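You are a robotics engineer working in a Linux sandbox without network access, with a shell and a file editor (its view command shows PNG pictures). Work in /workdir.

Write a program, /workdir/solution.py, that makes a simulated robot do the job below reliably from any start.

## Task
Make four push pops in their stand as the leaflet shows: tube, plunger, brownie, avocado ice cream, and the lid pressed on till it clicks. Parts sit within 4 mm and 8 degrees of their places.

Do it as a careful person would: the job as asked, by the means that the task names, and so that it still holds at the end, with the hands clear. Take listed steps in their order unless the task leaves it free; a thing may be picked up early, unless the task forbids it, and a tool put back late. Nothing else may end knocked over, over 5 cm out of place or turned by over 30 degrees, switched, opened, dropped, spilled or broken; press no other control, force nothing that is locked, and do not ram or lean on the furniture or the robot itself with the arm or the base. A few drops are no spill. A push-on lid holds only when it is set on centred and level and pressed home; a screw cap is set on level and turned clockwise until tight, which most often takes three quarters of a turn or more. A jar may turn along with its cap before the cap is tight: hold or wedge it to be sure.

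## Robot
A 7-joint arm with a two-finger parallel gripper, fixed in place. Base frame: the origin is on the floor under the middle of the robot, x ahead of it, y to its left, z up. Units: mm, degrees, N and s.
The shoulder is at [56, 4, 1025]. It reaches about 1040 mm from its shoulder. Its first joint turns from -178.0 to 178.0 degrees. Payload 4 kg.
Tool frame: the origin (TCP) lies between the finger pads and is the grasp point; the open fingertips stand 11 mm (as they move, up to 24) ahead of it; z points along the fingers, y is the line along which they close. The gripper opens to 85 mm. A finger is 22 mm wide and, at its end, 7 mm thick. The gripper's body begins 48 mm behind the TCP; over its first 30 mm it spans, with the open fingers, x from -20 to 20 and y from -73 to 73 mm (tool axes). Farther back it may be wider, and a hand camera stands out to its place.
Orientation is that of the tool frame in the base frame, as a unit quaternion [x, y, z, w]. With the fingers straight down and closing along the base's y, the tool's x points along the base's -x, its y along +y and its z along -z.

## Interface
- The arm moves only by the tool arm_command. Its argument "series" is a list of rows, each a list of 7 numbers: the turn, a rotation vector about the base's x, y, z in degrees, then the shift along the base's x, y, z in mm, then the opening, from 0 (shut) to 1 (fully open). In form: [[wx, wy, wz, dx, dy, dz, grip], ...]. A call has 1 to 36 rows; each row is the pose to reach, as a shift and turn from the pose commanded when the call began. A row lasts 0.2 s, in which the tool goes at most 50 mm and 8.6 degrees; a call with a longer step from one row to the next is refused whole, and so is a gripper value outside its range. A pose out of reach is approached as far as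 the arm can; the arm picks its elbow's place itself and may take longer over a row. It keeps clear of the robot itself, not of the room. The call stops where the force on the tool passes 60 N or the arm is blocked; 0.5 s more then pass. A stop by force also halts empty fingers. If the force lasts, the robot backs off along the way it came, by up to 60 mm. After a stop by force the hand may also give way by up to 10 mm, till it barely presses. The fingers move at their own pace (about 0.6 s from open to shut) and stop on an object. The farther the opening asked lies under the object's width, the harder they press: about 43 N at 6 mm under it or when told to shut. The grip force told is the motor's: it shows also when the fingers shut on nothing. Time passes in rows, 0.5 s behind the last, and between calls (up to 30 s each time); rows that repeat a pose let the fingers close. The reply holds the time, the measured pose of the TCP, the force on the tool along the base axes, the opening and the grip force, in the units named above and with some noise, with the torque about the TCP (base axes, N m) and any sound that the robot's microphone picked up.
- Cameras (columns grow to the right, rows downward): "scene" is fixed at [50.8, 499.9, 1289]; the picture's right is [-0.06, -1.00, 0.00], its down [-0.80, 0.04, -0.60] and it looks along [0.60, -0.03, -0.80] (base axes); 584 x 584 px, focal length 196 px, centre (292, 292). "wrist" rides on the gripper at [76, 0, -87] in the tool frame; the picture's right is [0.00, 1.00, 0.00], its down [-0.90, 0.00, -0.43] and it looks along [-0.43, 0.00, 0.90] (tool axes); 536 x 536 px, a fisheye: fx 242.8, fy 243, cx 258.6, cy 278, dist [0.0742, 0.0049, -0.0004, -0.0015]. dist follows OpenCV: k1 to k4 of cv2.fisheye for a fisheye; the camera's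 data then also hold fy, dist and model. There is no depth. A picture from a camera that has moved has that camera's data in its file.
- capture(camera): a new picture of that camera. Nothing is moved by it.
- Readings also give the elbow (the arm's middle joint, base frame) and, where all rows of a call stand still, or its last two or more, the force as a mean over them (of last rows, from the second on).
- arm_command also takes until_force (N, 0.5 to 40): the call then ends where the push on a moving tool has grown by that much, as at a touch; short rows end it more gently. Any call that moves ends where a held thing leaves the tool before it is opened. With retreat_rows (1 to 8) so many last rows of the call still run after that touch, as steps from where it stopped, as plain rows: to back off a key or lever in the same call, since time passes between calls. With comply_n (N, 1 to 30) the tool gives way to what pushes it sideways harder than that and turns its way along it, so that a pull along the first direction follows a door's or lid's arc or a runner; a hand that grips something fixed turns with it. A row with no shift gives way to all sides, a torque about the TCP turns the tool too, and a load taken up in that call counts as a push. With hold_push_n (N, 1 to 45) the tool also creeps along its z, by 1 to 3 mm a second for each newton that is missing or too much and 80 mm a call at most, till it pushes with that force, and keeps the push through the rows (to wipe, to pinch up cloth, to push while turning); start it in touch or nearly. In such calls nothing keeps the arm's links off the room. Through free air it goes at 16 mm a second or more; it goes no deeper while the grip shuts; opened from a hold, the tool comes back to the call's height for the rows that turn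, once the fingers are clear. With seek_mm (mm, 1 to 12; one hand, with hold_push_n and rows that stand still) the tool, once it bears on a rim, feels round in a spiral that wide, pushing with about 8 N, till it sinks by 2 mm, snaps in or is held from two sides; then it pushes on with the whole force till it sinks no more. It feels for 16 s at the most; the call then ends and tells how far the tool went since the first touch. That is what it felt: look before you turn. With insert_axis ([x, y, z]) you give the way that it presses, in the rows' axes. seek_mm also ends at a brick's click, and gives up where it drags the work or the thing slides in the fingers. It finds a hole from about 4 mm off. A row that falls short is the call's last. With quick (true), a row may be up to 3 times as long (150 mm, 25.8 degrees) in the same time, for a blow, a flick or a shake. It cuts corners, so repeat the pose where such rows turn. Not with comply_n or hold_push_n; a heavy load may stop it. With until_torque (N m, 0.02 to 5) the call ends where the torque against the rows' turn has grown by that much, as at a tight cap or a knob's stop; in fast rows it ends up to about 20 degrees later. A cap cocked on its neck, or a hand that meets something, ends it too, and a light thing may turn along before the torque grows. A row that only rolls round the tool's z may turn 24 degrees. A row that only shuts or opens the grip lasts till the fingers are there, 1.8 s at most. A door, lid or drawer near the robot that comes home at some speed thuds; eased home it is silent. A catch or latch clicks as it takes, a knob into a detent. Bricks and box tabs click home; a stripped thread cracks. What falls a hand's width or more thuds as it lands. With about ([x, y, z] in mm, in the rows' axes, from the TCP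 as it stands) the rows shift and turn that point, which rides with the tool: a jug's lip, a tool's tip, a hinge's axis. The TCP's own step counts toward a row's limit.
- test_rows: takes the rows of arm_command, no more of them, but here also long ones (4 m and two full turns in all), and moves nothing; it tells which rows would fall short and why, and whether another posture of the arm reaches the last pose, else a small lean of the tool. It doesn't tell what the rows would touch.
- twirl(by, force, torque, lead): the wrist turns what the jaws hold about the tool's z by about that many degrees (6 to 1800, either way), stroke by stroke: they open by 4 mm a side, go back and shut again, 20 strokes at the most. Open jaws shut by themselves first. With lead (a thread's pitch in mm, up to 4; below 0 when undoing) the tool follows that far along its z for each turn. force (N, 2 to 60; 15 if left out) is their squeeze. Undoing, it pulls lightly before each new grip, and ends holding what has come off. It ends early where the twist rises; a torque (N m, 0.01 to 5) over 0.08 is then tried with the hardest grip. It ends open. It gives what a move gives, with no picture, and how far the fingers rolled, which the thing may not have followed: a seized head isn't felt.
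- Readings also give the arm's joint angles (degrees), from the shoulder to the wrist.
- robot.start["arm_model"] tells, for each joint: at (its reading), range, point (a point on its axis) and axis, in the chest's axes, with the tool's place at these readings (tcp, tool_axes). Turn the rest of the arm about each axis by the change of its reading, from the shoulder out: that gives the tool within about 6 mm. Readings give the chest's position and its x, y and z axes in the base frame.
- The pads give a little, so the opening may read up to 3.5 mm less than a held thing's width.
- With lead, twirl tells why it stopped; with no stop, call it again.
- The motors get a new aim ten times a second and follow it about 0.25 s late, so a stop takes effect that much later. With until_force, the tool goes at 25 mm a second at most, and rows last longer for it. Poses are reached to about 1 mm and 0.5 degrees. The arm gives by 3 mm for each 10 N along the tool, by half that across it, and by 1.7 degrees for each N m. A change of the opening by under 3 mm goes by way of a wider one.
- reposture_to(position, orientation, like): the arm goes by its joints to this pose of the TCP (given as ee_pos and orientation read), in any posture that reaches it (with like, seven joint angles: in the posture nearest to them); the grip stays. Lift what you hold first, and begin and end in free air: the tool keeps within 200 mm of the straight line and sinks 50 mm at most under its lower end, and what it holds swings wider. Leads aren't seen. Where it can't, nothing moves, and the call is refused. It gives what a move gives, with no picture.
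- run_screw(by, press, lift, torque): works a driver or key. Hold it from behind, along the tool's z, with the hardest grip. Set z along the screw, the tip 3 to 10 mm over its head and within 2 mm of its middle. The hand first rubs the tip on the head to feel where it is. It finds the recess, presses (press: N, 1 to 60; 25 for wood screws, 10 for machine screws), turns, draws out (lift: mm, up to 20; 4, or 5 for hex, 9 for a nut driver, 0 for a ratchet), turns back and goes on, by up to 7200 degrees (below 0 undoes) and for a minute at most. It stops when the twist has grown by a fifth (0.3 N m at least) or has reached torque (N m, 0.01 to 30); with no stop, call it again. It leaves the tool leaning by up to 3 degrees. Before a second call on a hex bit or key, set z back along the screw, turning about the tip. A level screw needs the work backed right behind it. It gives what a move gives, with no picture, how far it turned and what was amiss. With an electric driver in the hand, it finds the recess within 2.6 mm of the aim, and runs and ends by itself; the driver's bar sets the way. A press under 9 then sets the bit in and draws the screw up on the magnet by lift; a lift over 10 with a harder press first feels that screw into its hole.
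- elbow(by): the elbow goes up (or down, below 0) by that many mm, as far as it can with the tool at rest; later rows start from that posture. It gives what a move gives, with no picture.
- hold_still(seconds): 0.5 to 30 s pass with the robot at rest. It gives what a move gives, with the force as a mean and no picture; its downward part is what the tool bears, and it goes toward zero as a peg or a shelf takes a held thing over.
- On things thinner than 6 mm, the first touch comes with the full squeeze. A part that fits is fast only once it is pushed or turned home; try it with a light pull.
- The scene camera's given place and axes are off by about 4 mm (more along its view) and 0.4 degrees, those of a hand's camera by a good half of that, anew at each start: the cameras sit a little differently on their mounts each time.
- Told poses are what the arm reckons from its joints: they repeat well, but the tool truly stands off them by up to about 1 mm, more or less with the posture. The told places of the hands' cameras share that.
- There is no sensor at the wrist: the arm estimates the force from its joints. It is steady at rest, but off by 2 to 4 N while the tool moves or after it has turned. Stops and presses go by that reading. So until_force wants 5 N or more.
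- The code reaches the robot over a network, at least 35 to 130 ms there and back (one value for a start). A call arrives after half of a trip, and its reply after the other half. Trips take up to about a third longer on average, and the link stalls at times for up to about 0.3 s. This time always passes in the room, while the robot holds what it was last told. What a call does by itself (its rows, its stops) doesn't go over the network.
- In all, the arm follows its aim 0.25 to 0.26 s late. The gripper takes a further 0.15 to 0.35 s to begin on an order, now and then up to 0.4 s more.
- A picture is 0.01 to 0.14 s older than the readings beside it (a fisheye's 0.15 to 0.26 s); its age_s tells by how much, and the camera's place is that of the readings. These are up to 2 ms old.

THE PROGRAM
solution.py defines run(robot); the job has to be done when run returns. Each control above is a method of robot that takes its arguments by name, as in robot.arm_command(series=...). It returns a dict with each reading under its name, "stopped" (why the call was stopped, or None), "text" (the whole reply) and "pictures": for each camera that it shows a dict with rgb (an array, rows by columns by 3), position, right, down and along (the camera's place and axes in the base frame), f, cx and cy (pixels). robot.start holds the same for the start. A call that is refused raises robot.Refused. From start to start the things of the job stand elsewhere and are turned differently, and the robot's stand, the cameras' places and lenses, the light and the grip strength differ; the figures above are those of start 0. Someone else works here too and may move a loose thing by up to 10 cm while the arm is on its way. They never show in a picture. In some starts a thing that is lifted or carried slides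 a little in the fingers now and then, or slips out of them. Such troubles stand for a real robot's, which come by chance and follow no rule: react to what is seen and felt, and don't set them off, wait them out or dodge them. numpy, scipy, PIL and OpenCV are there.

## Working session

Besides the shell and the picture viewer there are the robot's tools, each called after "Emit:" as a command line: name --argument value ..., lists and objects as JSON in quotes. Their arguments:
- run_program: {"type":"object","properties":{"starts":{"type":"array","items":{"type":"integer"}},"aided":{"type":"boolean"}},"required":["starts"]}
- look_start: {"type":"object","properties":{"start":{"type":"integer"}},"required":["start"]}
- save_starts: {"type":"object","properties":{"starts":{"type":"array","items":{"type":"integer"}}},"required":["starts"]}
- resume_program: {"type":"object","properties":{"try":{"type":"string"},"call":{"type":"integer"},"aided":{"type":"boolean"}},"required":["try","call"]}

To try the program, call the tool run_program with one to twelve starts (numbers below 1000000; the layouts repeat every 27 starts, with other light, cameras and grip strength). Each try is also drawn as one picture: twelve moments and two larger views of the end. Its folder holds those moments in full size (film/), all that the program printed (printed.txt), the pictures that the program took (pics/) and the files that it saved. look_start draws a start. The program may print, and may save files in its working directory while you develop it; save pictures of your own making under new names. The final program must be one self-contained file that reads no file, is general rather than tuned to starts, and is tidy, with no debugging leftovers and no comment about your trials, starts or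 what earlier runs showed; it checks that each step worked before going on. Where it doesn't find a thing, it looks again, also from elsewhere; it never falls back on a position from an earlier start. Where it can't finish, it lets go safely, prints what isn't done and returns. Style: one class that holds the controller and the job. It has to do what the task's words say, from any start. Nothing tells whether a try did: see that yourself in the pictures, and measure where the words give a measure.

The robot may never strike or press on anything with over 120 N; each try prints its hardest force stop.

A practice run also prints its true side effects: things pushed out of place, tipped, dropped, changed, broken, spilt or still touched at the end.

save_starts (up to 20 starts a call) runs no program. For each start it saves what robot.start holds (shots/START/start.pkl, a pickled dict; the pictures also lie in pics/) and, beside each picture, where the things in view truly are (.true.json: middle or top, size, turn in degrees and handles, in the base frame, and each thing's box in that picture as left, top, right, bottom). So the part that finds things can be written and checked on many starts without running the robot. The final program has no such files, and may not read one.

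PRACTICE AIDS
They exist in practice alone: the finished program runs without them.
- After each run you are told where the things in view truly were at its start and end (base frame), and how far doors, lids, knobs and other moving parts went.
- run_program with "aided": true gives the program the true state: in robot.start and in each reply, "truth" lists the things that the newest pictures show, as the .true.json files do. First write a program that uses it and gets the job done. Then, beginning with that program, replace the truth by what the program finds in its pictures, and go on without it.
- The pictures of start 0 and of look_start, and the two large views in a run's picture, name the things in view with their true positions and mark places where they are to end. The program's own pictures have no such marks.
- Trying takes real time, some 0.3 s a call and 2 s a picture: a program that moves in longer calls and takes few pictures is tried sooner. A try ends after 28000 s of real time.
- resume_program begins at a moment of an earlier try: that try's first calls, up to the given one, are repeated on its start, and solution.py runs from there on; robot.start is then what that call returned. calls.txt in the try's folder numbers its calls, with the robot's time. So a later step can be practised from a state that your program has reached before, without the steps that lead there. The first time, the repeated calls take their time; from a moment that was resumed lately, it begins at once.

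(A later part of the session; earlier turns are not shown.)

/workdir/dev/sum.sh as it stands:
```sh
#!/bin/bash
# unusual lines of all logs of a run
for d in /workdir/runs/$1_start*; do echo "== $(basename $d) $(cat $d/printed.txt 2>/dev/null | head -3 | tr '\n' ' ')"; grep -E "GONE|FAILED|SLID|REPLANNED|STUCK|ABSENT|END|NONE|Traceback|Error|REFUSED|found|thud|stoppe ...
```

Emit:
run_program --starts '[7,8,13,15,16,17,18,19,20,21]' --aided true

```text
start 7: the program ran to its end; ended at 1281 s after 893 calls; force stops 0; side effects: none; picture: runs/017_start7/film.png
truly, at the start (base frame, mm): push pop stand middle [378.0, -378.0, 786.0], turned -135.0 degrees; push pop tube middle [425.0, -104.0, 777.0], turned 76.0 degrees; plunger middle [252.0, -167.0, 752.0], turned -22.0 degrees; brownie round middle [50.0, -473.0, 755.0], turned -24.0 degrees; avocado ice cream round middle [56.0, -607.0, 755.0], turned -97.0 degrees; push pop tube middle [469.0, -168.0, 777.0], turned -129.0 degrees; plunger middle [491.0, -423.0, 752.0], turned 118.0 degrees; brownie round middle [148.0, -493.0, 755.0], turned -135.0 degrees; avocado ice cream round middle [389.0, -512.0, 755.0], turned -150.0 degrees; push pop tube middle [520.0, -217.0, 777.0], turned -133.0 degrees; plunger middle [373.0, -258.0, 752.0], turned 137.0 degrees; brownie round middle [311.0, -679.0, 751.0], turned -115.0 degrees; avocado ice cream round middle [156.0, -712.0, 755.0], turned 131.0 degrees; push pop tube middle [582.0, -315.0, 777.0], turned -49.0 degrees; plunger middle [198.0, -390.0, 753.0], turned -79.0 degrees; brownie round middle [291.0, -757.0, 751.0], turned 61.0 degrees
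truly, at the end (base frame, mm): push pop stand middle [378.0, -378.0, 786.0], turned -135.0 degrees; push pop tube middle [352.0, -405.0, 855.0], turned 46.0 degrees; brownie round middle [353.0, -405.0, 844.0], turned -127.0 degrees; push pop tube middle [405.0, -351.0, 855.0], turned -79.0 degrees; plunger middle [351.0, -405.0, 797.0], turned 145.0 degrees; brownie round middle [298.0, -459.0, 844.0], turned -146.0 degrees; avocado ice cream round middle [299.0, -459.0, 870.0], turned -34.0 degrees; push pop tube middle [458.0, -297.0, 855.0], turned -134.0 degrees; plunger middle [298.0, -459.0, 797.0], turned 124.0 degrees; brownie round middle [405.0, -350.0, 844.0], turned -4.0 degrees; push pop tube middle [298.0, -459.0, 855.0], turned -49.0 degrees; plunger middle [458.0, -297.0, 797.0], turned 147.0 degrees; brownie round middle [457.0, -296.0, 844.0], turned 139.0 degrees; push pop lid middle [458.0, -297.0, 890.0], turned -91.0 degrees; push pop lid middle [405.0, -351.0, 890.0], turned -108.0 degrees; push pop lid middle [298.0, -459.0, 890.0], turned -150.0 degrees

start 8: the program ran to its end; ended at 1275 s after 885 calls; force stops 0; side effects: none; picture: runs/017_start8/film.png
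truly, at the start (base frame, mm): push pop stand middle [435.0, -200.0, 786.0], turned -90.0 degrees; push pop tube middle [325.0, 24.0, 777.0], turned -96.0 degrees; plunger middle [249.0, -37.0, 752.0], turned -65.0 degrees; brownie round middle [212.0, -268.0, 751.0], turned -76.0 degrees; avocado ice cream round middle [490.0, -535.0, 759.0], turned -142.0 degrees; push pop tube middle [506.0, 17.0, 777.0], turned 142.0 degrees; plunger middle [232.0, -142.0, 752.0], turned -153.0 degrees; brownie round middle [341.0, -458.0, 755.0], turned -33.0 degrees; avocado ice cream round middle [262.0, -433.0, 759.0], turned 175.0 degrees; push pop tube middle [420.0, 32.0, 777.0], turned 76.0 degrees; plunger middle [340.0, -135.0, 759.0], turned 93.0 degrees; brownie round middle [472.0, -428.0, 755.0], turned 3.0 degrees; avocado ice cream round middle [297.0, -591.0, 755.0], turned -136.0 degrees; push pop tube middle [539.0, -103.0, 777.0], turned 1.0 degrees; plunger middle [273.0, -339.0, 776.0], turned -171.0 degrees; brownie round middle [401.0, -591.0, 751.0], turned -135.0 degrees
truly, at the end (base frame, mm): push pop stand middle [435.0, -200.0, 786.0], turned -90.0 degrees; push pop tube middle [435.0, -85.0, 855.0], turned 124.0 degrees; plunger middle [435.0, -238.0, 797.0], turned 168.0 degrees; brownie round middle [435.0, -238.0, 844.0], turned 173.0 degrees; avocado ice cream round middle [435.0, -314.0, 870.0], turned -14.0 degrees; push pop tube middle [435.0, -237.0, 855.0], turned 142.0 degrees; brownie round middle [435.0, -314.0, 844.0], turned 96.0 degrees; plunger middle [435.0, -86.0, 797.0], turned 146.0 degrees; push pop tube middle [436.0, -314.0, 855.0], turned 0.0 degrees; plunger middle [436.0, -314.0, 797.0], turned 149.0 degrees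; brownie round middle [434.0, -85.0, 844.0], turned 0.0 degrees; push pop lid middle [435.0, -161.0, 890.0], turned -73.0 degrees; push pop lid middle [436.0, -314.0, 890.0], turned -75.0 degrees; push pop lid middle [435.0, -85.0, 890.0], turned -93.0 degrees; push pop lid middle [435.0, -237.0, 890.0], turned 34.0 degrees; plunger rack middle [280.0, -200.0, 760.0], turned -90.0 degrees

start 13: the program ran to its end; ended at 1212 s after 873 calls; force stops 0; side effects: none; picture: runs/017_start13/film.png
truly, at the start (base frame, mm): push pop stand middle [402.0, 329.0, 786.0], turned -43.0 degrees; push pop tube middle [144.0, 343.0, 777.0], turned 89.0 degrees; plunger middle [227.0, 311.0, 780.0], turned -45.0 degrees; brownie round middle [617.0, 189.0, 755.0], turned -143.0 degrees; avocado ice cream round middle [441.0, -6.0, 755.0], turned 78.0 degrees; push pop tube middle [199.0, 422.0, 777.0], turned -46.0 degrees; plunger middle [434.0, 196.0, 753.0], turned -98.0 degrees; brownie round middle [244.0, 188.0, 751.0], turned 80.0 degrees; avocado ice cream round middle [609.0, 86.0, 759.0], turned 33.0 degrees; push pop tube middle [323.0, 560.0, 777.0], turned 56.0 degrees; plunger middle [316.0, 278.0, 752.0], turned 19.0 degrees; brownie round middle [756.0, 243.0, 751.0], turned -93.0 degrees; avocado ice cream round middle [536.0, 147.0, 759.0], turned 105.0 degrees; push pop tube middle [323.0, 675.0, 777.0], turned 71.0 degrees; plunger middle [368.0, 116.0, 752.0], turned -118.0 degrees; brownie round middle [513.0, 408.0, 751.0], turned 119.0 degrees
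truly, at the end (base frame, mm): push pop stand middle [402.0, 329.0, 786.0], turned -43.0 degrees; push pop tube middle [373.0, 355.0, 855.0], turned 89.0 degrees; plunger middle [485.0, 251.0, 797.0], turned -68.0 degrees; push pop tube middle [318.0, 407.0, 855.0], turned -92.0 degrees; plunger middle [373.0, 355.0, 797.0], turned -28.0 degrees; brownie round middle [317.0, 406.0, 844.0], turned -112.0 degrees; push pop tube middle [485.0, 251.0, 855.0], turned 56.0 degrees; brownie round middle [374.0, 356.0, 844.0], turned -96.0 degrees; avocado ice cream round middle [318.0, 407.0, 870.0], turned 8.0 degrees; push pop tube middle [430.0, 303.0, 855.0], turned 25.0 degrees; plunger middle [318.0, 406.0, 797.0], turned 138.0 degrees; brownie round middle [485.0, 251.0, 844.0], turned 130.0 degrees; push pop lid middle [373.0, 355.0, 890.0], turned 30.0 degrees; push pop lid middle [318.0, 407.0, 890.0], turned 34.0 degrees; push pop lid middle [430.0, 303.0, 890.0], turned -133.0 degrees; push pop lid middle [485.0, 251.0, 890.0], turned 86.0 degrees

start 15: the program ran to its end; ended at 1390 s after 908 calls; force stops 0; side effects: pop plunger3 on the floor; picture: runs/017_start15/film.png
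truly, at the start (base frame, mm): push pop stand middle [269.0, 475.0, 786.0], turned -43.0 degrees; push pop tube middle [-16.0, 508.0, 777.0], turned -120.0 degrees; plunger middle [262.0, 360.0, 752.0], turned 12.0 degrees; brownie round middle [228.0, 216.0, 751.0], turned -126.0 degrees; avocado ice cream round middle [613.0, 515.0, 755.0], turned 35.0 degrees; push pop tube middle [50.0, 545.0, 777.0], turned -48.0 degrees; plunger middle [131.0, 320.0, 753.0], turned -133.0 degrees; brownie round middle [537.0, 203.0, 751.0], turned 27.0 degrees; avocado ice cream round middle [180.0, 262.0, 755.0], turned 137.0 degrees; push pop tube middle [124.0, 641.0, 777.0], turned -52.0 degrees; plunger middle [165.0, 412.0, 776.0], turned 92.0 degrees; brownie round middle [397.0, 270.0, 755.0], turned 28.0 degrees; avocado ice cream round middle [381.0, 161.0, 759.0], turned -69.0 degrees; push pop tube middle [324.0, 562.0, 777.0], turned 154.0 degrees; plunger middle [54.0, 365.0, 749.0], turned 133.0 degrees; brownie round middle [642.0, 401.0, 751.0], turned -40.0 degrees
truly, at the end (base frame, mm): push pop stand middle [269.0, 475.0, 786.0], turned -43.0 degrees; push pop tube middle [241.0, 501.0, 855.0], turned -121.0 degrees; brownie round middle [228.0, 216.0, 751.0], turned -126.0 degrees; avocado ice cream round middle [613.0, 515.0, 755.0], turned 35.0 degrees; plunger middle [186.0, 554.0, 797.0], turned 8.0 degrees; brownie round middle [537.0, 203.0, 751.0], turned 27.0 degrees; avocado ice cream round middle [180.0, 262.0, 755.0], turned 137.0 degrees; push pop tube middle [186.0, 553.0, 855.0], turned -78.0 degrees; plunger middle [353.0, 397.0, 797.0], turned -74.0 degrees; push pop tube middle [353.0, 397.0, 855.0], turned 154.0 degrees; plunger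 middle [-679.0, -403.0, 36.0], turned 19.0 degrees; brownie round middle [186.0, 554.0, 844.0], turned -34.0 degrees; avocado ice cream round middle [186.0, 554.0, 870.0], turned 18.0 degrees; push pop lid middle [186.0, 553.0, 890.0], turned -34.0 degrees; push pop lid middle [297.0, 449.0, 890.0], turned 41.0 degrees; push pop lid middle [67.0, 703.0, 749.0], turned -46.0 degrees
Not done: push pop 1 lacks its brownie, ice cream, lid.
Not done: push pop 3 lacks its plunger, brownie, ice cream, lid.

start 16: the program ran to its end; ended at 1247 s after 884 calls; force stops 0; side effects: none; picture: runs/017_start16/film.png
truly, at the start (base frame, mm): push pop stand middle [414.0, 414.0, 786.0], turned -45.0 degrees; push pop tube middle [123.0, 460.0, 777.0], turned -87.0 degrees; plunger middle [231.0, 421.0, 753.0], turned 91.0 degrees; brownie round middle [417.0, 276.0, 751.0], turned -131.0 degrees; avocado ice cream round middle [540.0, 63.0, 759.0], turned -46.0 degrees; push pop tube middle [199.0, 499.0, 777.0], turned -155.0 degrees; plunger middle [585.0, 383.0, 752.0], turned -100.0 degrees; brownie round middle [610.0, 144.0, 755.0], turned 111.0 degrees; avocado ice cream round middle [494.0, 115.0, 759.0], turned 98.0 degrees; push pop tube middle [264.0, 567.0, 777.0], turned 115.0 degrees; plunger middle [319.0, 238.0, 770.0], turned 23.0 degrees; brownie round middle [789.0, 264.0, 751.0], turned 52.0 degrees; avocado ice cream round middle [640.0, 236.0, 759.0], turned -96.0 degrees; push pop tube middle [331.0, 626.0, 777.0], turned -41.0 degrees; plunger middle [356.0, 167.0, 753.0], turned 52.0 degrees; brownie round middle [500.0, 477.0, 751.0], turned -5.0 degrees
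truly, at the end (base frame, mm): push pop stand middle [414.0, 414.0, 786.0], turned -45.0 degrees; push pop tube middle [387.0, 441.0, 855.0], turned -86.0 degrees; brownie round middle [388.0, 441.0, 844.0], turned 34.0 degrees; push pop tube middle [441.0, 387.0, 855.0], turned 161.0 degrees; plunger middle [440.0, 387.0, 797.0], turned 120.0 degrees; brownie round middle [441.0, 388.0, 844.0], turned 51.0 degrees; avocado ice cream round middle [441.0, 387.0, 870.0], turned 59.0 degrees; avocado ice cream round middle [494.0, 333.0, 870.0], turned -103.0 degrees; push pop tube middle [494.0, 334.0, 855.0], turned -36.0 degrees; brownie round middle [494.0, 334.0, 844.0], turned -15.0 degrees; push pop lid middle [441.0, 387.0, 890.0], turned -8.0 degrees; push pop lid middle [494.0, 334.0, 890.0], turned 37.0 degrees; push pop lid middle [387.0, 441.0, 890.0], turned -56.0 degrees; push pop lid middle [333.0, 495.0, 890.0], turned 113.0 degrees; plunger rack middle [304.0, 304.0, 760.0], turned -45.0 degrees; push pop leaflet middle [611.0, 619.0, 873.0], turned -56.0 degrees

start 17: the program ran to its end; ended at 1270 s after 855 calls; force stops 0; side effects: none; picture: runs/017_start17/film.png
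truly, at the start (base frame, mm): push pop stand middle [449.0, -378.0, 786.0], turned -135.0 degrees; push pop tube middle [367.0, -146.0, 777.0], turned -138.0 degrees; plunger middle [589.0, 63.0, 753.0], turned 135.0 degrees; brownie round middle [150.0, -475.0, 755.0], turned 159.0 degrees; avocado ice cream round middle [112.0, -589.0, 755.0], turned -112.0 degrees; push pop tube middle [536.0, -168.0, 777.0], turned -128.0 degrees; plunger middle [395.0, -288.0, 752.0], turned 138.0 degrees; brownie round middle [304.0, -393.0, 751.0], turned 142.0 degrees; avocado ice cream round middle [55.0, -541.0, 755.0], turned 51.0 degrees; push pop tube middle [654.0, -278.0, 777.0], turned 78.0 degrees; plunger middle [173.0, -329.0, 751.0], turned 69.0 degrees; brownie round middle [422.0, -543.0, 751.0], turned -119.0 degrees; avocado ice cream round middle [217.0, -599.0, 759.0], turned -135.0 degrees; push pop tube middle [702.0, -220.0, 777.0], turned -44.0 degrees; plunger middle [470.0, -488.0, 752.0], turned 37.0 degrees; brownie round middle [301.0, -547.0, 755.0], turned 14.0 degrees
truly, at the end (base frame, mm): push pop stand middle [449.0, -378.0, 786.0], turned -135.0 degrees; push pop tube middle [529.0, -298.0, 855.0], turned -139.0 degrees; plunger middle [476.0, -352.0, 797.0], turned 135.0 degrees; brownie round middle [422.0, -405.0, 844.0], turned 38.0 degrees; push pop tube middle [477.0, -352.0, 855.0], turned -126.0 degrees; brownie round middle [476.0, -352.0, 844.0], turned -136.0 degrees; push pop tube middle [369.0, -459.0, 855.0], turned 78.0 degrees; plunger middle [422.0, -405.0, 797.0], turned 148.0 degrees; brownie round middle [369.0, -459.0, 844.0], turned 16.0 degrees; avocado ice cream round middle [369.0, -459.0, 870.0], turned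 -158.0 degrees; push pop tube middle [422.0, -405.0, 855.0], turned -44.0 degrees; avocado ice cream round middle [422.0, -405.0, 870.0], turned 150.0 degrees; push pop lid middle [369.0, -459.0, 890.0], turned -110.0 degrees; push pop lid middle [422.0, -405.0, 890.0], turned -150.0 degrees; push pop lid middle [529.0, -298.0, 890.0], turned -143.0 degrees; push pop lid middle [477.0, -352.0, 890.0], turned 8.0 degrees

start 18: the program ran to its end; ended at 1439 s after 934 calls; force stops 0; side effects: none; picture: runs/017_start18/film.png
truly, at the start (base frame, mm): push pop stand middle [455.0, -101.0, 786.0], turned -91.0 degrees; push pop tube middle [253.0, 91.0, 777.0], turned 4.0 degrees; plunger middle [210.0, -114.0, 752.0], turned -173.0 degrees; brownie round middle [217.0, -484.0, 751.0], turned -126.0 degrees; avocado ice cream round middle [358.0, -257.0, 755.0], turned 88.0 degrees; push pop tube middle [329.0, 87.0, 777.0], turned -105.0 degrees; plunger middle [328.0, 2.0, 752.0], turned -92.0 degrees; brownie round middle [211.0, -310.0, 751.0], turned -116.0 degrees; avocado ice cream round middle [690.0, -378.0, 755.0], turned -163.0 degrees; push pop tube middle [430.0, 116.0, 777.0], turned -110.0 degrees; plunger middle [356.0, -109.0, 753.0], turned -176.0 degrees; brownie round middle [289.0, -350.0, 755.0], turned 88.0 degrees; avocado ice cream round middle [477.0, -366.0, 759.0], turned -90.0 degrees; push pop tube middle [520.0, 137.0, 777.0], turned -70.0 degrees; plunger middle [242.0, -195.0, 770.0], turned -161.0 degrees; brownie round middle [594.0, -426.0, 751.0], turned 82.0 degrees
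truly, at the end (base frame, mm): push pop stand middle [455.0, -101.0, 786.0], turned -91.0 degrees; push pop tube middle [458.0, 12.0, 855.0], turned -153.0 degrees; plunger middle [455.0, -62.0, 797.0], turned 125.0 degrees; brownie round middle [217.0, -484.0, 751.0], turned -126.0 degrees; avocado ice cream round middle [358.0, -257.0, 755.0], turned 88.0 degrees; push pop tube middle [456.0, -63.0, 855.0], turned 103.0 degrees; brownie round middle [454.0, -62.0, 844.0], turned -77.0 degrees; avocado ice cream round middle [690.0, -378.0, 755.0], turned -163.0 degrees; push pop tube middle [454.0, -138.0, 855.0], turned -118.0 degrees; plunger middle [410.0, -379.0, 757.0], turned -88.0 degrees; brownie round middle [289.0, -350.0, 755.0], turned 88.0 degrees; avocado ice cream round middle [454.0, -139.0, 870.0], turned -78.0 degrees; push pop tube middle [453.0, -215.0, 855.0], turned -70.0 degrees; plunger middle [453.0, -215.0, 797.0], turned -149.0 degrees; brownie round middle [454.0, -138.0, 844.0], turned 88.0 degrees; avocado ice cream round middle [456.0, -62.0, 870.0], turned 97.0 degrees
Not done: push pop 1 lacks its brownie, ice cream, lid.
Not done: push pop 4 lacks its plunger, brownie, ice cream, lid.

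start 19: the program ran to its end; ended at 1211 s after 835 calls; force stops 0; side effects: none; picture: runs/017_start19/film.png
truly, at the start (base frame, mm): push pop stand middle [635.0, -100.0, 786.0], turned -90.0 degrees; push pop tube middle [451.0, 105.0, 777.0], turned 99.0 degrees; plunger middle [412.0, -5.0, 752.0], turned -170.0 degrees; brownie round middle [410.0, -412.0, 751.0], turned 57.0 degrees; avocado ice cream round middle [551.0, -491.0, 755.0], turned -176.0 degrees; push pop tube middle [533.0, 138.0, 777.0], turned -103.0 degrees; plunger middle [555.0, -87.0, 753.0], turned -155.0 degrees; brownie round middle [769.0, -356.0, 751.0], turned -36.0 degrees; avocado ice cream round middle [546.0, -243.0, 755.0], turned -117.0 degrees; push pop tube middle [640.0, 134.0, 777.0], turned -55.0 degrees; plunger middle [444.0, -73.0, 770.0], turned -101.0 degrees; brownie round middle [483.0, -357.0, 755.0], turned 168.0 degrees; avocado ice cream round middle [451.0, -497.0, 755.0], turned 164.0 degrees; push pop tube middle [729.0, 212.0, 777.0], turned 80.0 degrees; plunger middle [721.0, -81.0, 752.0], turned 75.0 degrees; brownie round middle [842.0, -404.0, 751.0], turned 36.0 degrees
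truly, at the end (base frame, mm): push pop stand middle [635.0, -100.0, 786.0], turned -90.0 degrees; push pop tube middle [636.0, -62.0, 855.0], turned 101.0 degrees; plunger middle [635.0, -138.0, 797.0], turned 129.0 degrees; brownie round middle [636.0, -213.0, 844.0], turned 98.0 degrees; push pop tube middle [635.0, -137.0, 855.0], turned -103.0 degrees; avocado ice cream round middle [636.0, -213.0, 870.0], turned 95.0 degrees; push pop tube middle [636.0, -213.0, 855.0], turned -56.0 degrees; plunger middle [635.0, -213.0, 797.0], turned -95.0 degrees; brownie round middle [635.0, -137.0, 844.0], turned -144.0 degrees; push pop tube middle [635.0, 15.0, 855.0], turned 80.0 degrees; brownie round middle [635.0, 14.0, 844.0], turned 105.0 degrees; push pop lid middle [635.0, -137.0, 890.0], turned 4.0 degrees; push pop lid middle [635.0, 15.0, 890.0], turned -30.0 degrees; push pop lid middle [636.0, -213.0, 890.0], turned -67.0 degrees; push pop lid middle [636.0, -62.0, 890.0], turned -98.0 degrees; plunger rack middle [480.0, -100.0, 760.0], turned -90.0 degrees

start 20: the program ran to its end; ended at 1213 s after 830 calls; force stops 0; side effects: none; picture: runs/017_start20/film.png
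truly, at the start (base frame, mm): push pop stand middle [635.0, 50.0, 786.0], turned -90.0 degrees; push pop tube middle [465.0, 266.0, 777.0], turned 177.0 degrees; plunger middle [547.0, 2.0, 753.0], turned 168.0 degrees; brownie round middle [442.0, -344.0, 751.0], turned -177.0 degrees; avocado ice cream round middle [479.0, -185.0, 759.0], turned -104.0 degrees; push pop tube middle [547.0, 263.0, 777.0], turned -99.0 degrees; plunger middle [739.0, 62.0, 752.0], turned 3.0 degrees; brownie round middle [410.0, 31.0, 751.0], turned -103.0 degrees; avocado ice cream round middle [728.0, -67.0, 755.0], turned -86.0 degrees; push pop tube middle [642.0, 288.0, 777.0], turned -92.0 degrees; plunger middle [480.0, 14.0, 780.0], turned -90.0 degrees; brownie round middle [508.0, -344.0, 751.0], turned 148.0 degrees; avocado ice cream round middle [557.0, -219.0, 759.0], turned -137.0 degrees; push pop tube middle [728.0, 273.0, 777.0], turned -68.0 degrees; plunger middle [426.0, -42.0, 753.0], turned 7.0 degrees; brownie round middle [547.0, -80.0, 751.0], turned 76.0 degrees
truly, at the end (base frame, mm): push pop stand middle [635.0, 50.0, 786.0], turned -90.0 degrees; push pop tube middle [635.0, 89.0, 855.0], turned 173.0 degrees; brownie round middle [635.0, 163.0, 844.0], turned -29.0 degrees; push pop tube middle [636.0, -63.0, 855.0], turned -99.0 degrees; plunger middle [635.0, 13.0, 797.0], turned 116.0 degrees; brownie round middle [636.0, -63.0, 844.0], turned -75.0 degrees; avocado ice cream round middle [635.0, 13.0, 870.0], turned -39.0 degrees; push pop tube middle [635.0, 13.0, 855.0], turned -93.0 degrees; brownie round middle [635.0, 89.0, 844.0], turned -49.0 degrees; avocado ice cream round middle [636.0, -63.0, 870.0], turned -149.0 degrees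; push pop tube middle [634.0, 164.0, 855.0], turned -68.0 degrees; brownie round middle [636.0, 14.0, 844.0], turned 97.0 degrees; avocado ice cream round middle [633.0, 165.0, 870.0], turned -14.0 degrees; push pop lid middle [636.0, -63.0, 890.0], turned -106.0 degrees; push pop lid middle [635.0, 89.0, 890.0], turned -12.0 degrees; push pop lid middle [635.0, 13.0, 890.0], turned -90.0 degrees

start 21: the program ran to its end; ended at 1217 s after 859 calls; force stops 0; side effects: none; picture: runs/017_start21/film.png
truly, at the start (base frame, mm): push pop stand middle [449.0, 378.0, 786.0], turned -45.0 degrees; push pop tube middle [156.0, 411.0, 777.0], turned 151.0 degrees; plunger middle [328.0, 359.0, 752.0], turned -137.0 degrees; brownie round middle [549.0, 90.0, 755.0], turned -102.0 degrees; avocado ice cream round middle [499.0, 11.0, 755.0], turned 16.0 degrees; push pop tube middle [422.0, 540.0, 777.0], turned 125.0 degrees; plunger middle [244.0, 301.0, 752.0], turned -117.0 degrees; brownie round middle [833.0, 275.0, 751.0], turned -55.0 degrees; avocado ice cream round middle [648.0, 23.0, 755.0], turned -55.0 degrees; push pop tube middle [279.0, 542.0, 777.0], turned -130.0 degrees; plunger middle [410.0, 295.0, 753.0], turned -134.0 degrees; brownie round middle [602.0, 172.0, 755.0], turned -139.0 degrees; avocado ice cream round middle [585.0, 387.0, 755.0], turned -140.0 degrees; push pop tube middle [328.0, 615.0, 777.0], turned -51.0 degrees; plunger middle [237.0, 482.0, 753.0], turned -38.0 degrees; brownie round middle [668.0, 155.0, 755.0], turned 129.0 degrees
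truly, at the end (base frame, mm): push pop stand middle [449.0, 378.0, 786.0], turned -45.0 degrees; push pop tube middle [369.0, 459.0, 855.0], turned 105.0 degrees; plunger middle [476.0, 352.0, 797.0], turned 162.0 degrees; brownie round middle [531.0, 298.0, 844.0], turned -97.0 degrees; avocado ice cream round middle [476.0, 352.0, 870.0], turned 9.0 degrees; push pop tube middle [530.0, 298.0, 855.0], turned 125.0 degrees; plunger middle [422.0, 406.0, 797.0], turned 100.0 degrees; push pop tube middle [476.0, 352.0, 855.0], turned -175.0 degrees; brownie round middle [476.0, 352.0, 844.0], turned -105.0 degrees; avocado ice cream round middle [530.0, 298.0, 870.0], turned -143.0 degrees; push pop tube middle [422.0, 406.0, 855.0], turned -52.0 degrees; brownie round middle [423.0, 406.0, 844.0], turned 61.0 degrees; push pop lid middle [476.0, 352.0, 890.0], turned 32.0 degrees; push pop lid middle [422.0, 406.0, 890.0], turned 66.0 degrees; push pop lid middle [530.0, 298.0, 890.0], turned 82.0 degrees; push pop lid middle [369.0, 459.0, 890.0], turned -84.0 degrees
```

```bash
cd /workdir; dev/sum.sh 017 120 | grep -v "found plunger.*tilt 7[3-6] sc 0.[5-9]" | grep -v "PLAN.*plunger.* -> \[" | awk '/^==/{n=0} n++<14 || /END/'; grep -c snap runs/017_start*/log.txt | tr '\n' ' ' | sed 's/runs.017_start//g; s/.log.txt//g'
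```

```text
== 017_start13 
  #308 reposture_to ['heard: thud', 'stopped: the held thing left the tool; the commanded pose is now the measured one']
  bring #308 FAILED w 0.0
END [5, 5, 5, 5] calls 873 t 1211.6 real 1757 MB 349
== 017_start15 Not done: push pop 1 lacks its brownie, ice cream, lid. Not done: push pop 3 lacks its plunger, brownie, ice cream, lid. 
  #75 REFUSED reposture_to it found no way there; nothing moved
  GONE #152 tube [ 21.5 219.3 777. ] [1.0, -0.04, 0.71] z 812 
    found tube [100.1 195.9 777. ] tilt 0 sc 0.69 t[ -0.5   0.8 777. ]/0
  pick #169 FAILED corr [-0.6 -0.6 -0. ] w 85.2
  #254 reposture_to ['heard: thud, thud, thud, thud', 'stopped: the held thing left the tool; the commanded pose is now 
  bring #254 FAILED w 0.0
  #258 REFUSED reposture_to it found no way there; nothing moved
  #268 REFUSED reposture_to it found no way there; nothing moved
    found plunger [  77.3 -348.7  752.1] tilt 31 sc 0.44 
  #301 REFUSED reposture_to it found no way there; nothing moved
  #311 REFUSED reposture_to it found no way there; nothing moved
  #315 REFUSED reposture_to it found no way there; nothing moved
  held #332 SLID [2.1 0.4 0.5] lean 0.0 [0.77, 0.58, 0.55] z 972.1 p[  3.4  -0.6 938. ]/2 t[  0.6  -0.5 855. ]/0
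END [2, 5, 1, 5] calls 908 t 1390.0 real 1982 MB 349
== 017_start16 
  pick #209 FAILED corr [-2.  -3.7 -0. ] w 85.2
  GONE #297 plunger [-101.9  112.7  761.6] [0.71, 0.19, 0.87] z 846 p[-19.8  23.4 752. ]/74
    found plunger [-98.6 115.8 761.4] tilt 74 sc 0.49 p[-23.1  20.4 752. ]/74
  pick #315 FAILED corr [-0.1 -0.3 -0. ] w 85.2
  #317 REFUSED reposture_to it found no way there; nothing moved
  held #519 SLID [-0.1  0.5  6.1] lean 0.3 [0.72, 0.77, 0.91] z 965.1 t[  0.6   0.1 855. ]/0 b[ -0.1   0.8 965. ]/0 p[  
  GONE #694 ice cream [ 201.  -282.2  755. ] [1.0, -0.05, 0.0] z 777 
    found ice cream [ 296.3 -289.9  755. ] tilt 0 sc 0.74 
  pick #711 FAILED corr [ 0.4  0.3 -0. ] w 85.2
END [5, 5, 5, 5] calls 884 t 1246.7 real 1806 MB 350
== 017_start17 
    found plunger [187.4 529.4 769.1] tilt 104 sc 0.39 
END [5, 5, 5, 5] calls 855 t 1269.5 real 1851 MB 348
== 017_start18 Not done: push pop 1 lacks its brownie, ice cream, lid. Not done: push pop 4 lacks its plunger, brownie, ice cream, lid. 
  seat #334 plunger 0 ABSENT t[  0.3   0.2 855. ]/0 p[  0.3   0.2 797. ]/0
  seat #346 plunger 1 ABSENT p[ -0.6   0.2 797. ]/0 t[  0.4   1.2 855. ]/0
  seat #358 plunger 2 ABSENT t[ -0.4  -0.8 855. ]/0
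  seat #370 plunger 3 ABSENT t[ -0.3  -0.8 855. ]/0
  #389 arm_command ["stopped in row 5: the force on the tool changed by as much as was asked; the commanded pose now lie
  lower #389 FAILED [-0.1 -0.8 31.8] [0.0, 0.2, 1.1]
    found plunger [ 72.3 431.1 760.8] tilt 61 sc 0.33 
    found plunger [187.7 524.7 760.1] tilt 124 sc 0.33 
  seat #458 plunger 0 STUCK [ -0.2   3.2 856.8] tilt 18 sc 0.46 t[  0.3   0.2 855. ]/0 p[  0.3   0.2 797. ]/0
  held #475 SLID [-0.5  0.4  7.4] lean -1.3 [0.86, 0.69, 0.02] z 969.6 p[ -0.   -0.9 940. ]/5 t[ -3.9  -5.  855. ]/0
  bring #480 REPLANNED w 41.8
PLAN #505 NONE 12s
PLAN #541 NONE 5s
END [2, 5, 5, 1] calls 934 t 1439.1 real 1963 MB 349
== 017_start19 
  GONE #82 tube [-183.8  204.6  777. ] [1.0, -0.02, 1.13] z 812 t[ 20.8  22.5 777. ]/0
    found tube [-163.4  227.2  777. ] tilt 0 sc 0.68 t[  0.3  -0.2 777. ]/0
  pick #99 FAILED corr [-0.  -0.3 -0. ] w 85.3
END [5, 5, 5, 5] calls 835 t 1211.3 real 1736 MB 349
== 017_start20 
  pick #248 FAILED corr [ 4.3 -0.6 -0. ] w 85.2
  held #344 SLID [2.  0.7 0.7] lean 47.5 [0.64, 0.58, 0.35] z 834.2 p[  0.2   2.5 822. ]/75
END [5, 5, 5, 5] calls 830 t 1213.2 real 1792 MB 350
== 017_start21 
END [5, 5, 5, 5] calls 859 t 1217.1 real 1759 MB 348
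== 017_start7 
  held #618 SLID [-0.2  0.3  5. ] lean 0.0 [0.71, 0.68, 0.93] z 966.2 b[ -0.7  -0.6 844. ]/0 a[ -0.    0.1 966. ]/0 p[ -
END [5, 5, 5, 5] calls 893 t 1280.8 real 1866 MB 351
== 017_start8 
  held #304 SLID [ 2.4 -0.2  0.3] lean 39.7 [0.71, 0.61, 0.53] z 835.4 p[ -4.1   2.5 820. ]/75
  #311 arm_command ["stopped in row 6: the force on the tool changed by as much as was asked; the commanded pose now lie
  held #344 SLID [ 2.9  0.4 -0.5] lean 0.1 [0.79, 0.61, 0.69] z 971.3 p[  3.5   4.2 936. ]/2 t[  1.5   2.2 855. ]/0
  held #348 SLID [-2.4  0.   3.7] lean 1.7 [0.8, 0.64, 0.7] z 915.7 p[  0.8  -0.3 883. ]/2 t[ -4.2  -3.3 855. ]/0
  GONE #449 brownie [ -94.1 -258.4  755.1] [1.0, 0.0, 0.0] z 774 
    found brownie [-133.8 -294.3  755. ] tilt 0 sc 0.75 b[ -1.    0.1 755. ]/0
  pick #466 FAILED corr [-0.3 -0.1  0.1] w 85.2
  #806 arm_command ['heard: snap', "stopped in row 8: the force on the tool changed by as much as was asked; the command
  #875 arm_command ['heard: snap', "stopped in row 8: the force on the tool changed by as much as was asked; the command
END [5, 5, 5, 5] calls 885 t 1275.3 real 1826 MB 350
13:4 15:2 16:4 17:4 18:2 19:4 20:4 21:4 7:4 8:4 
```

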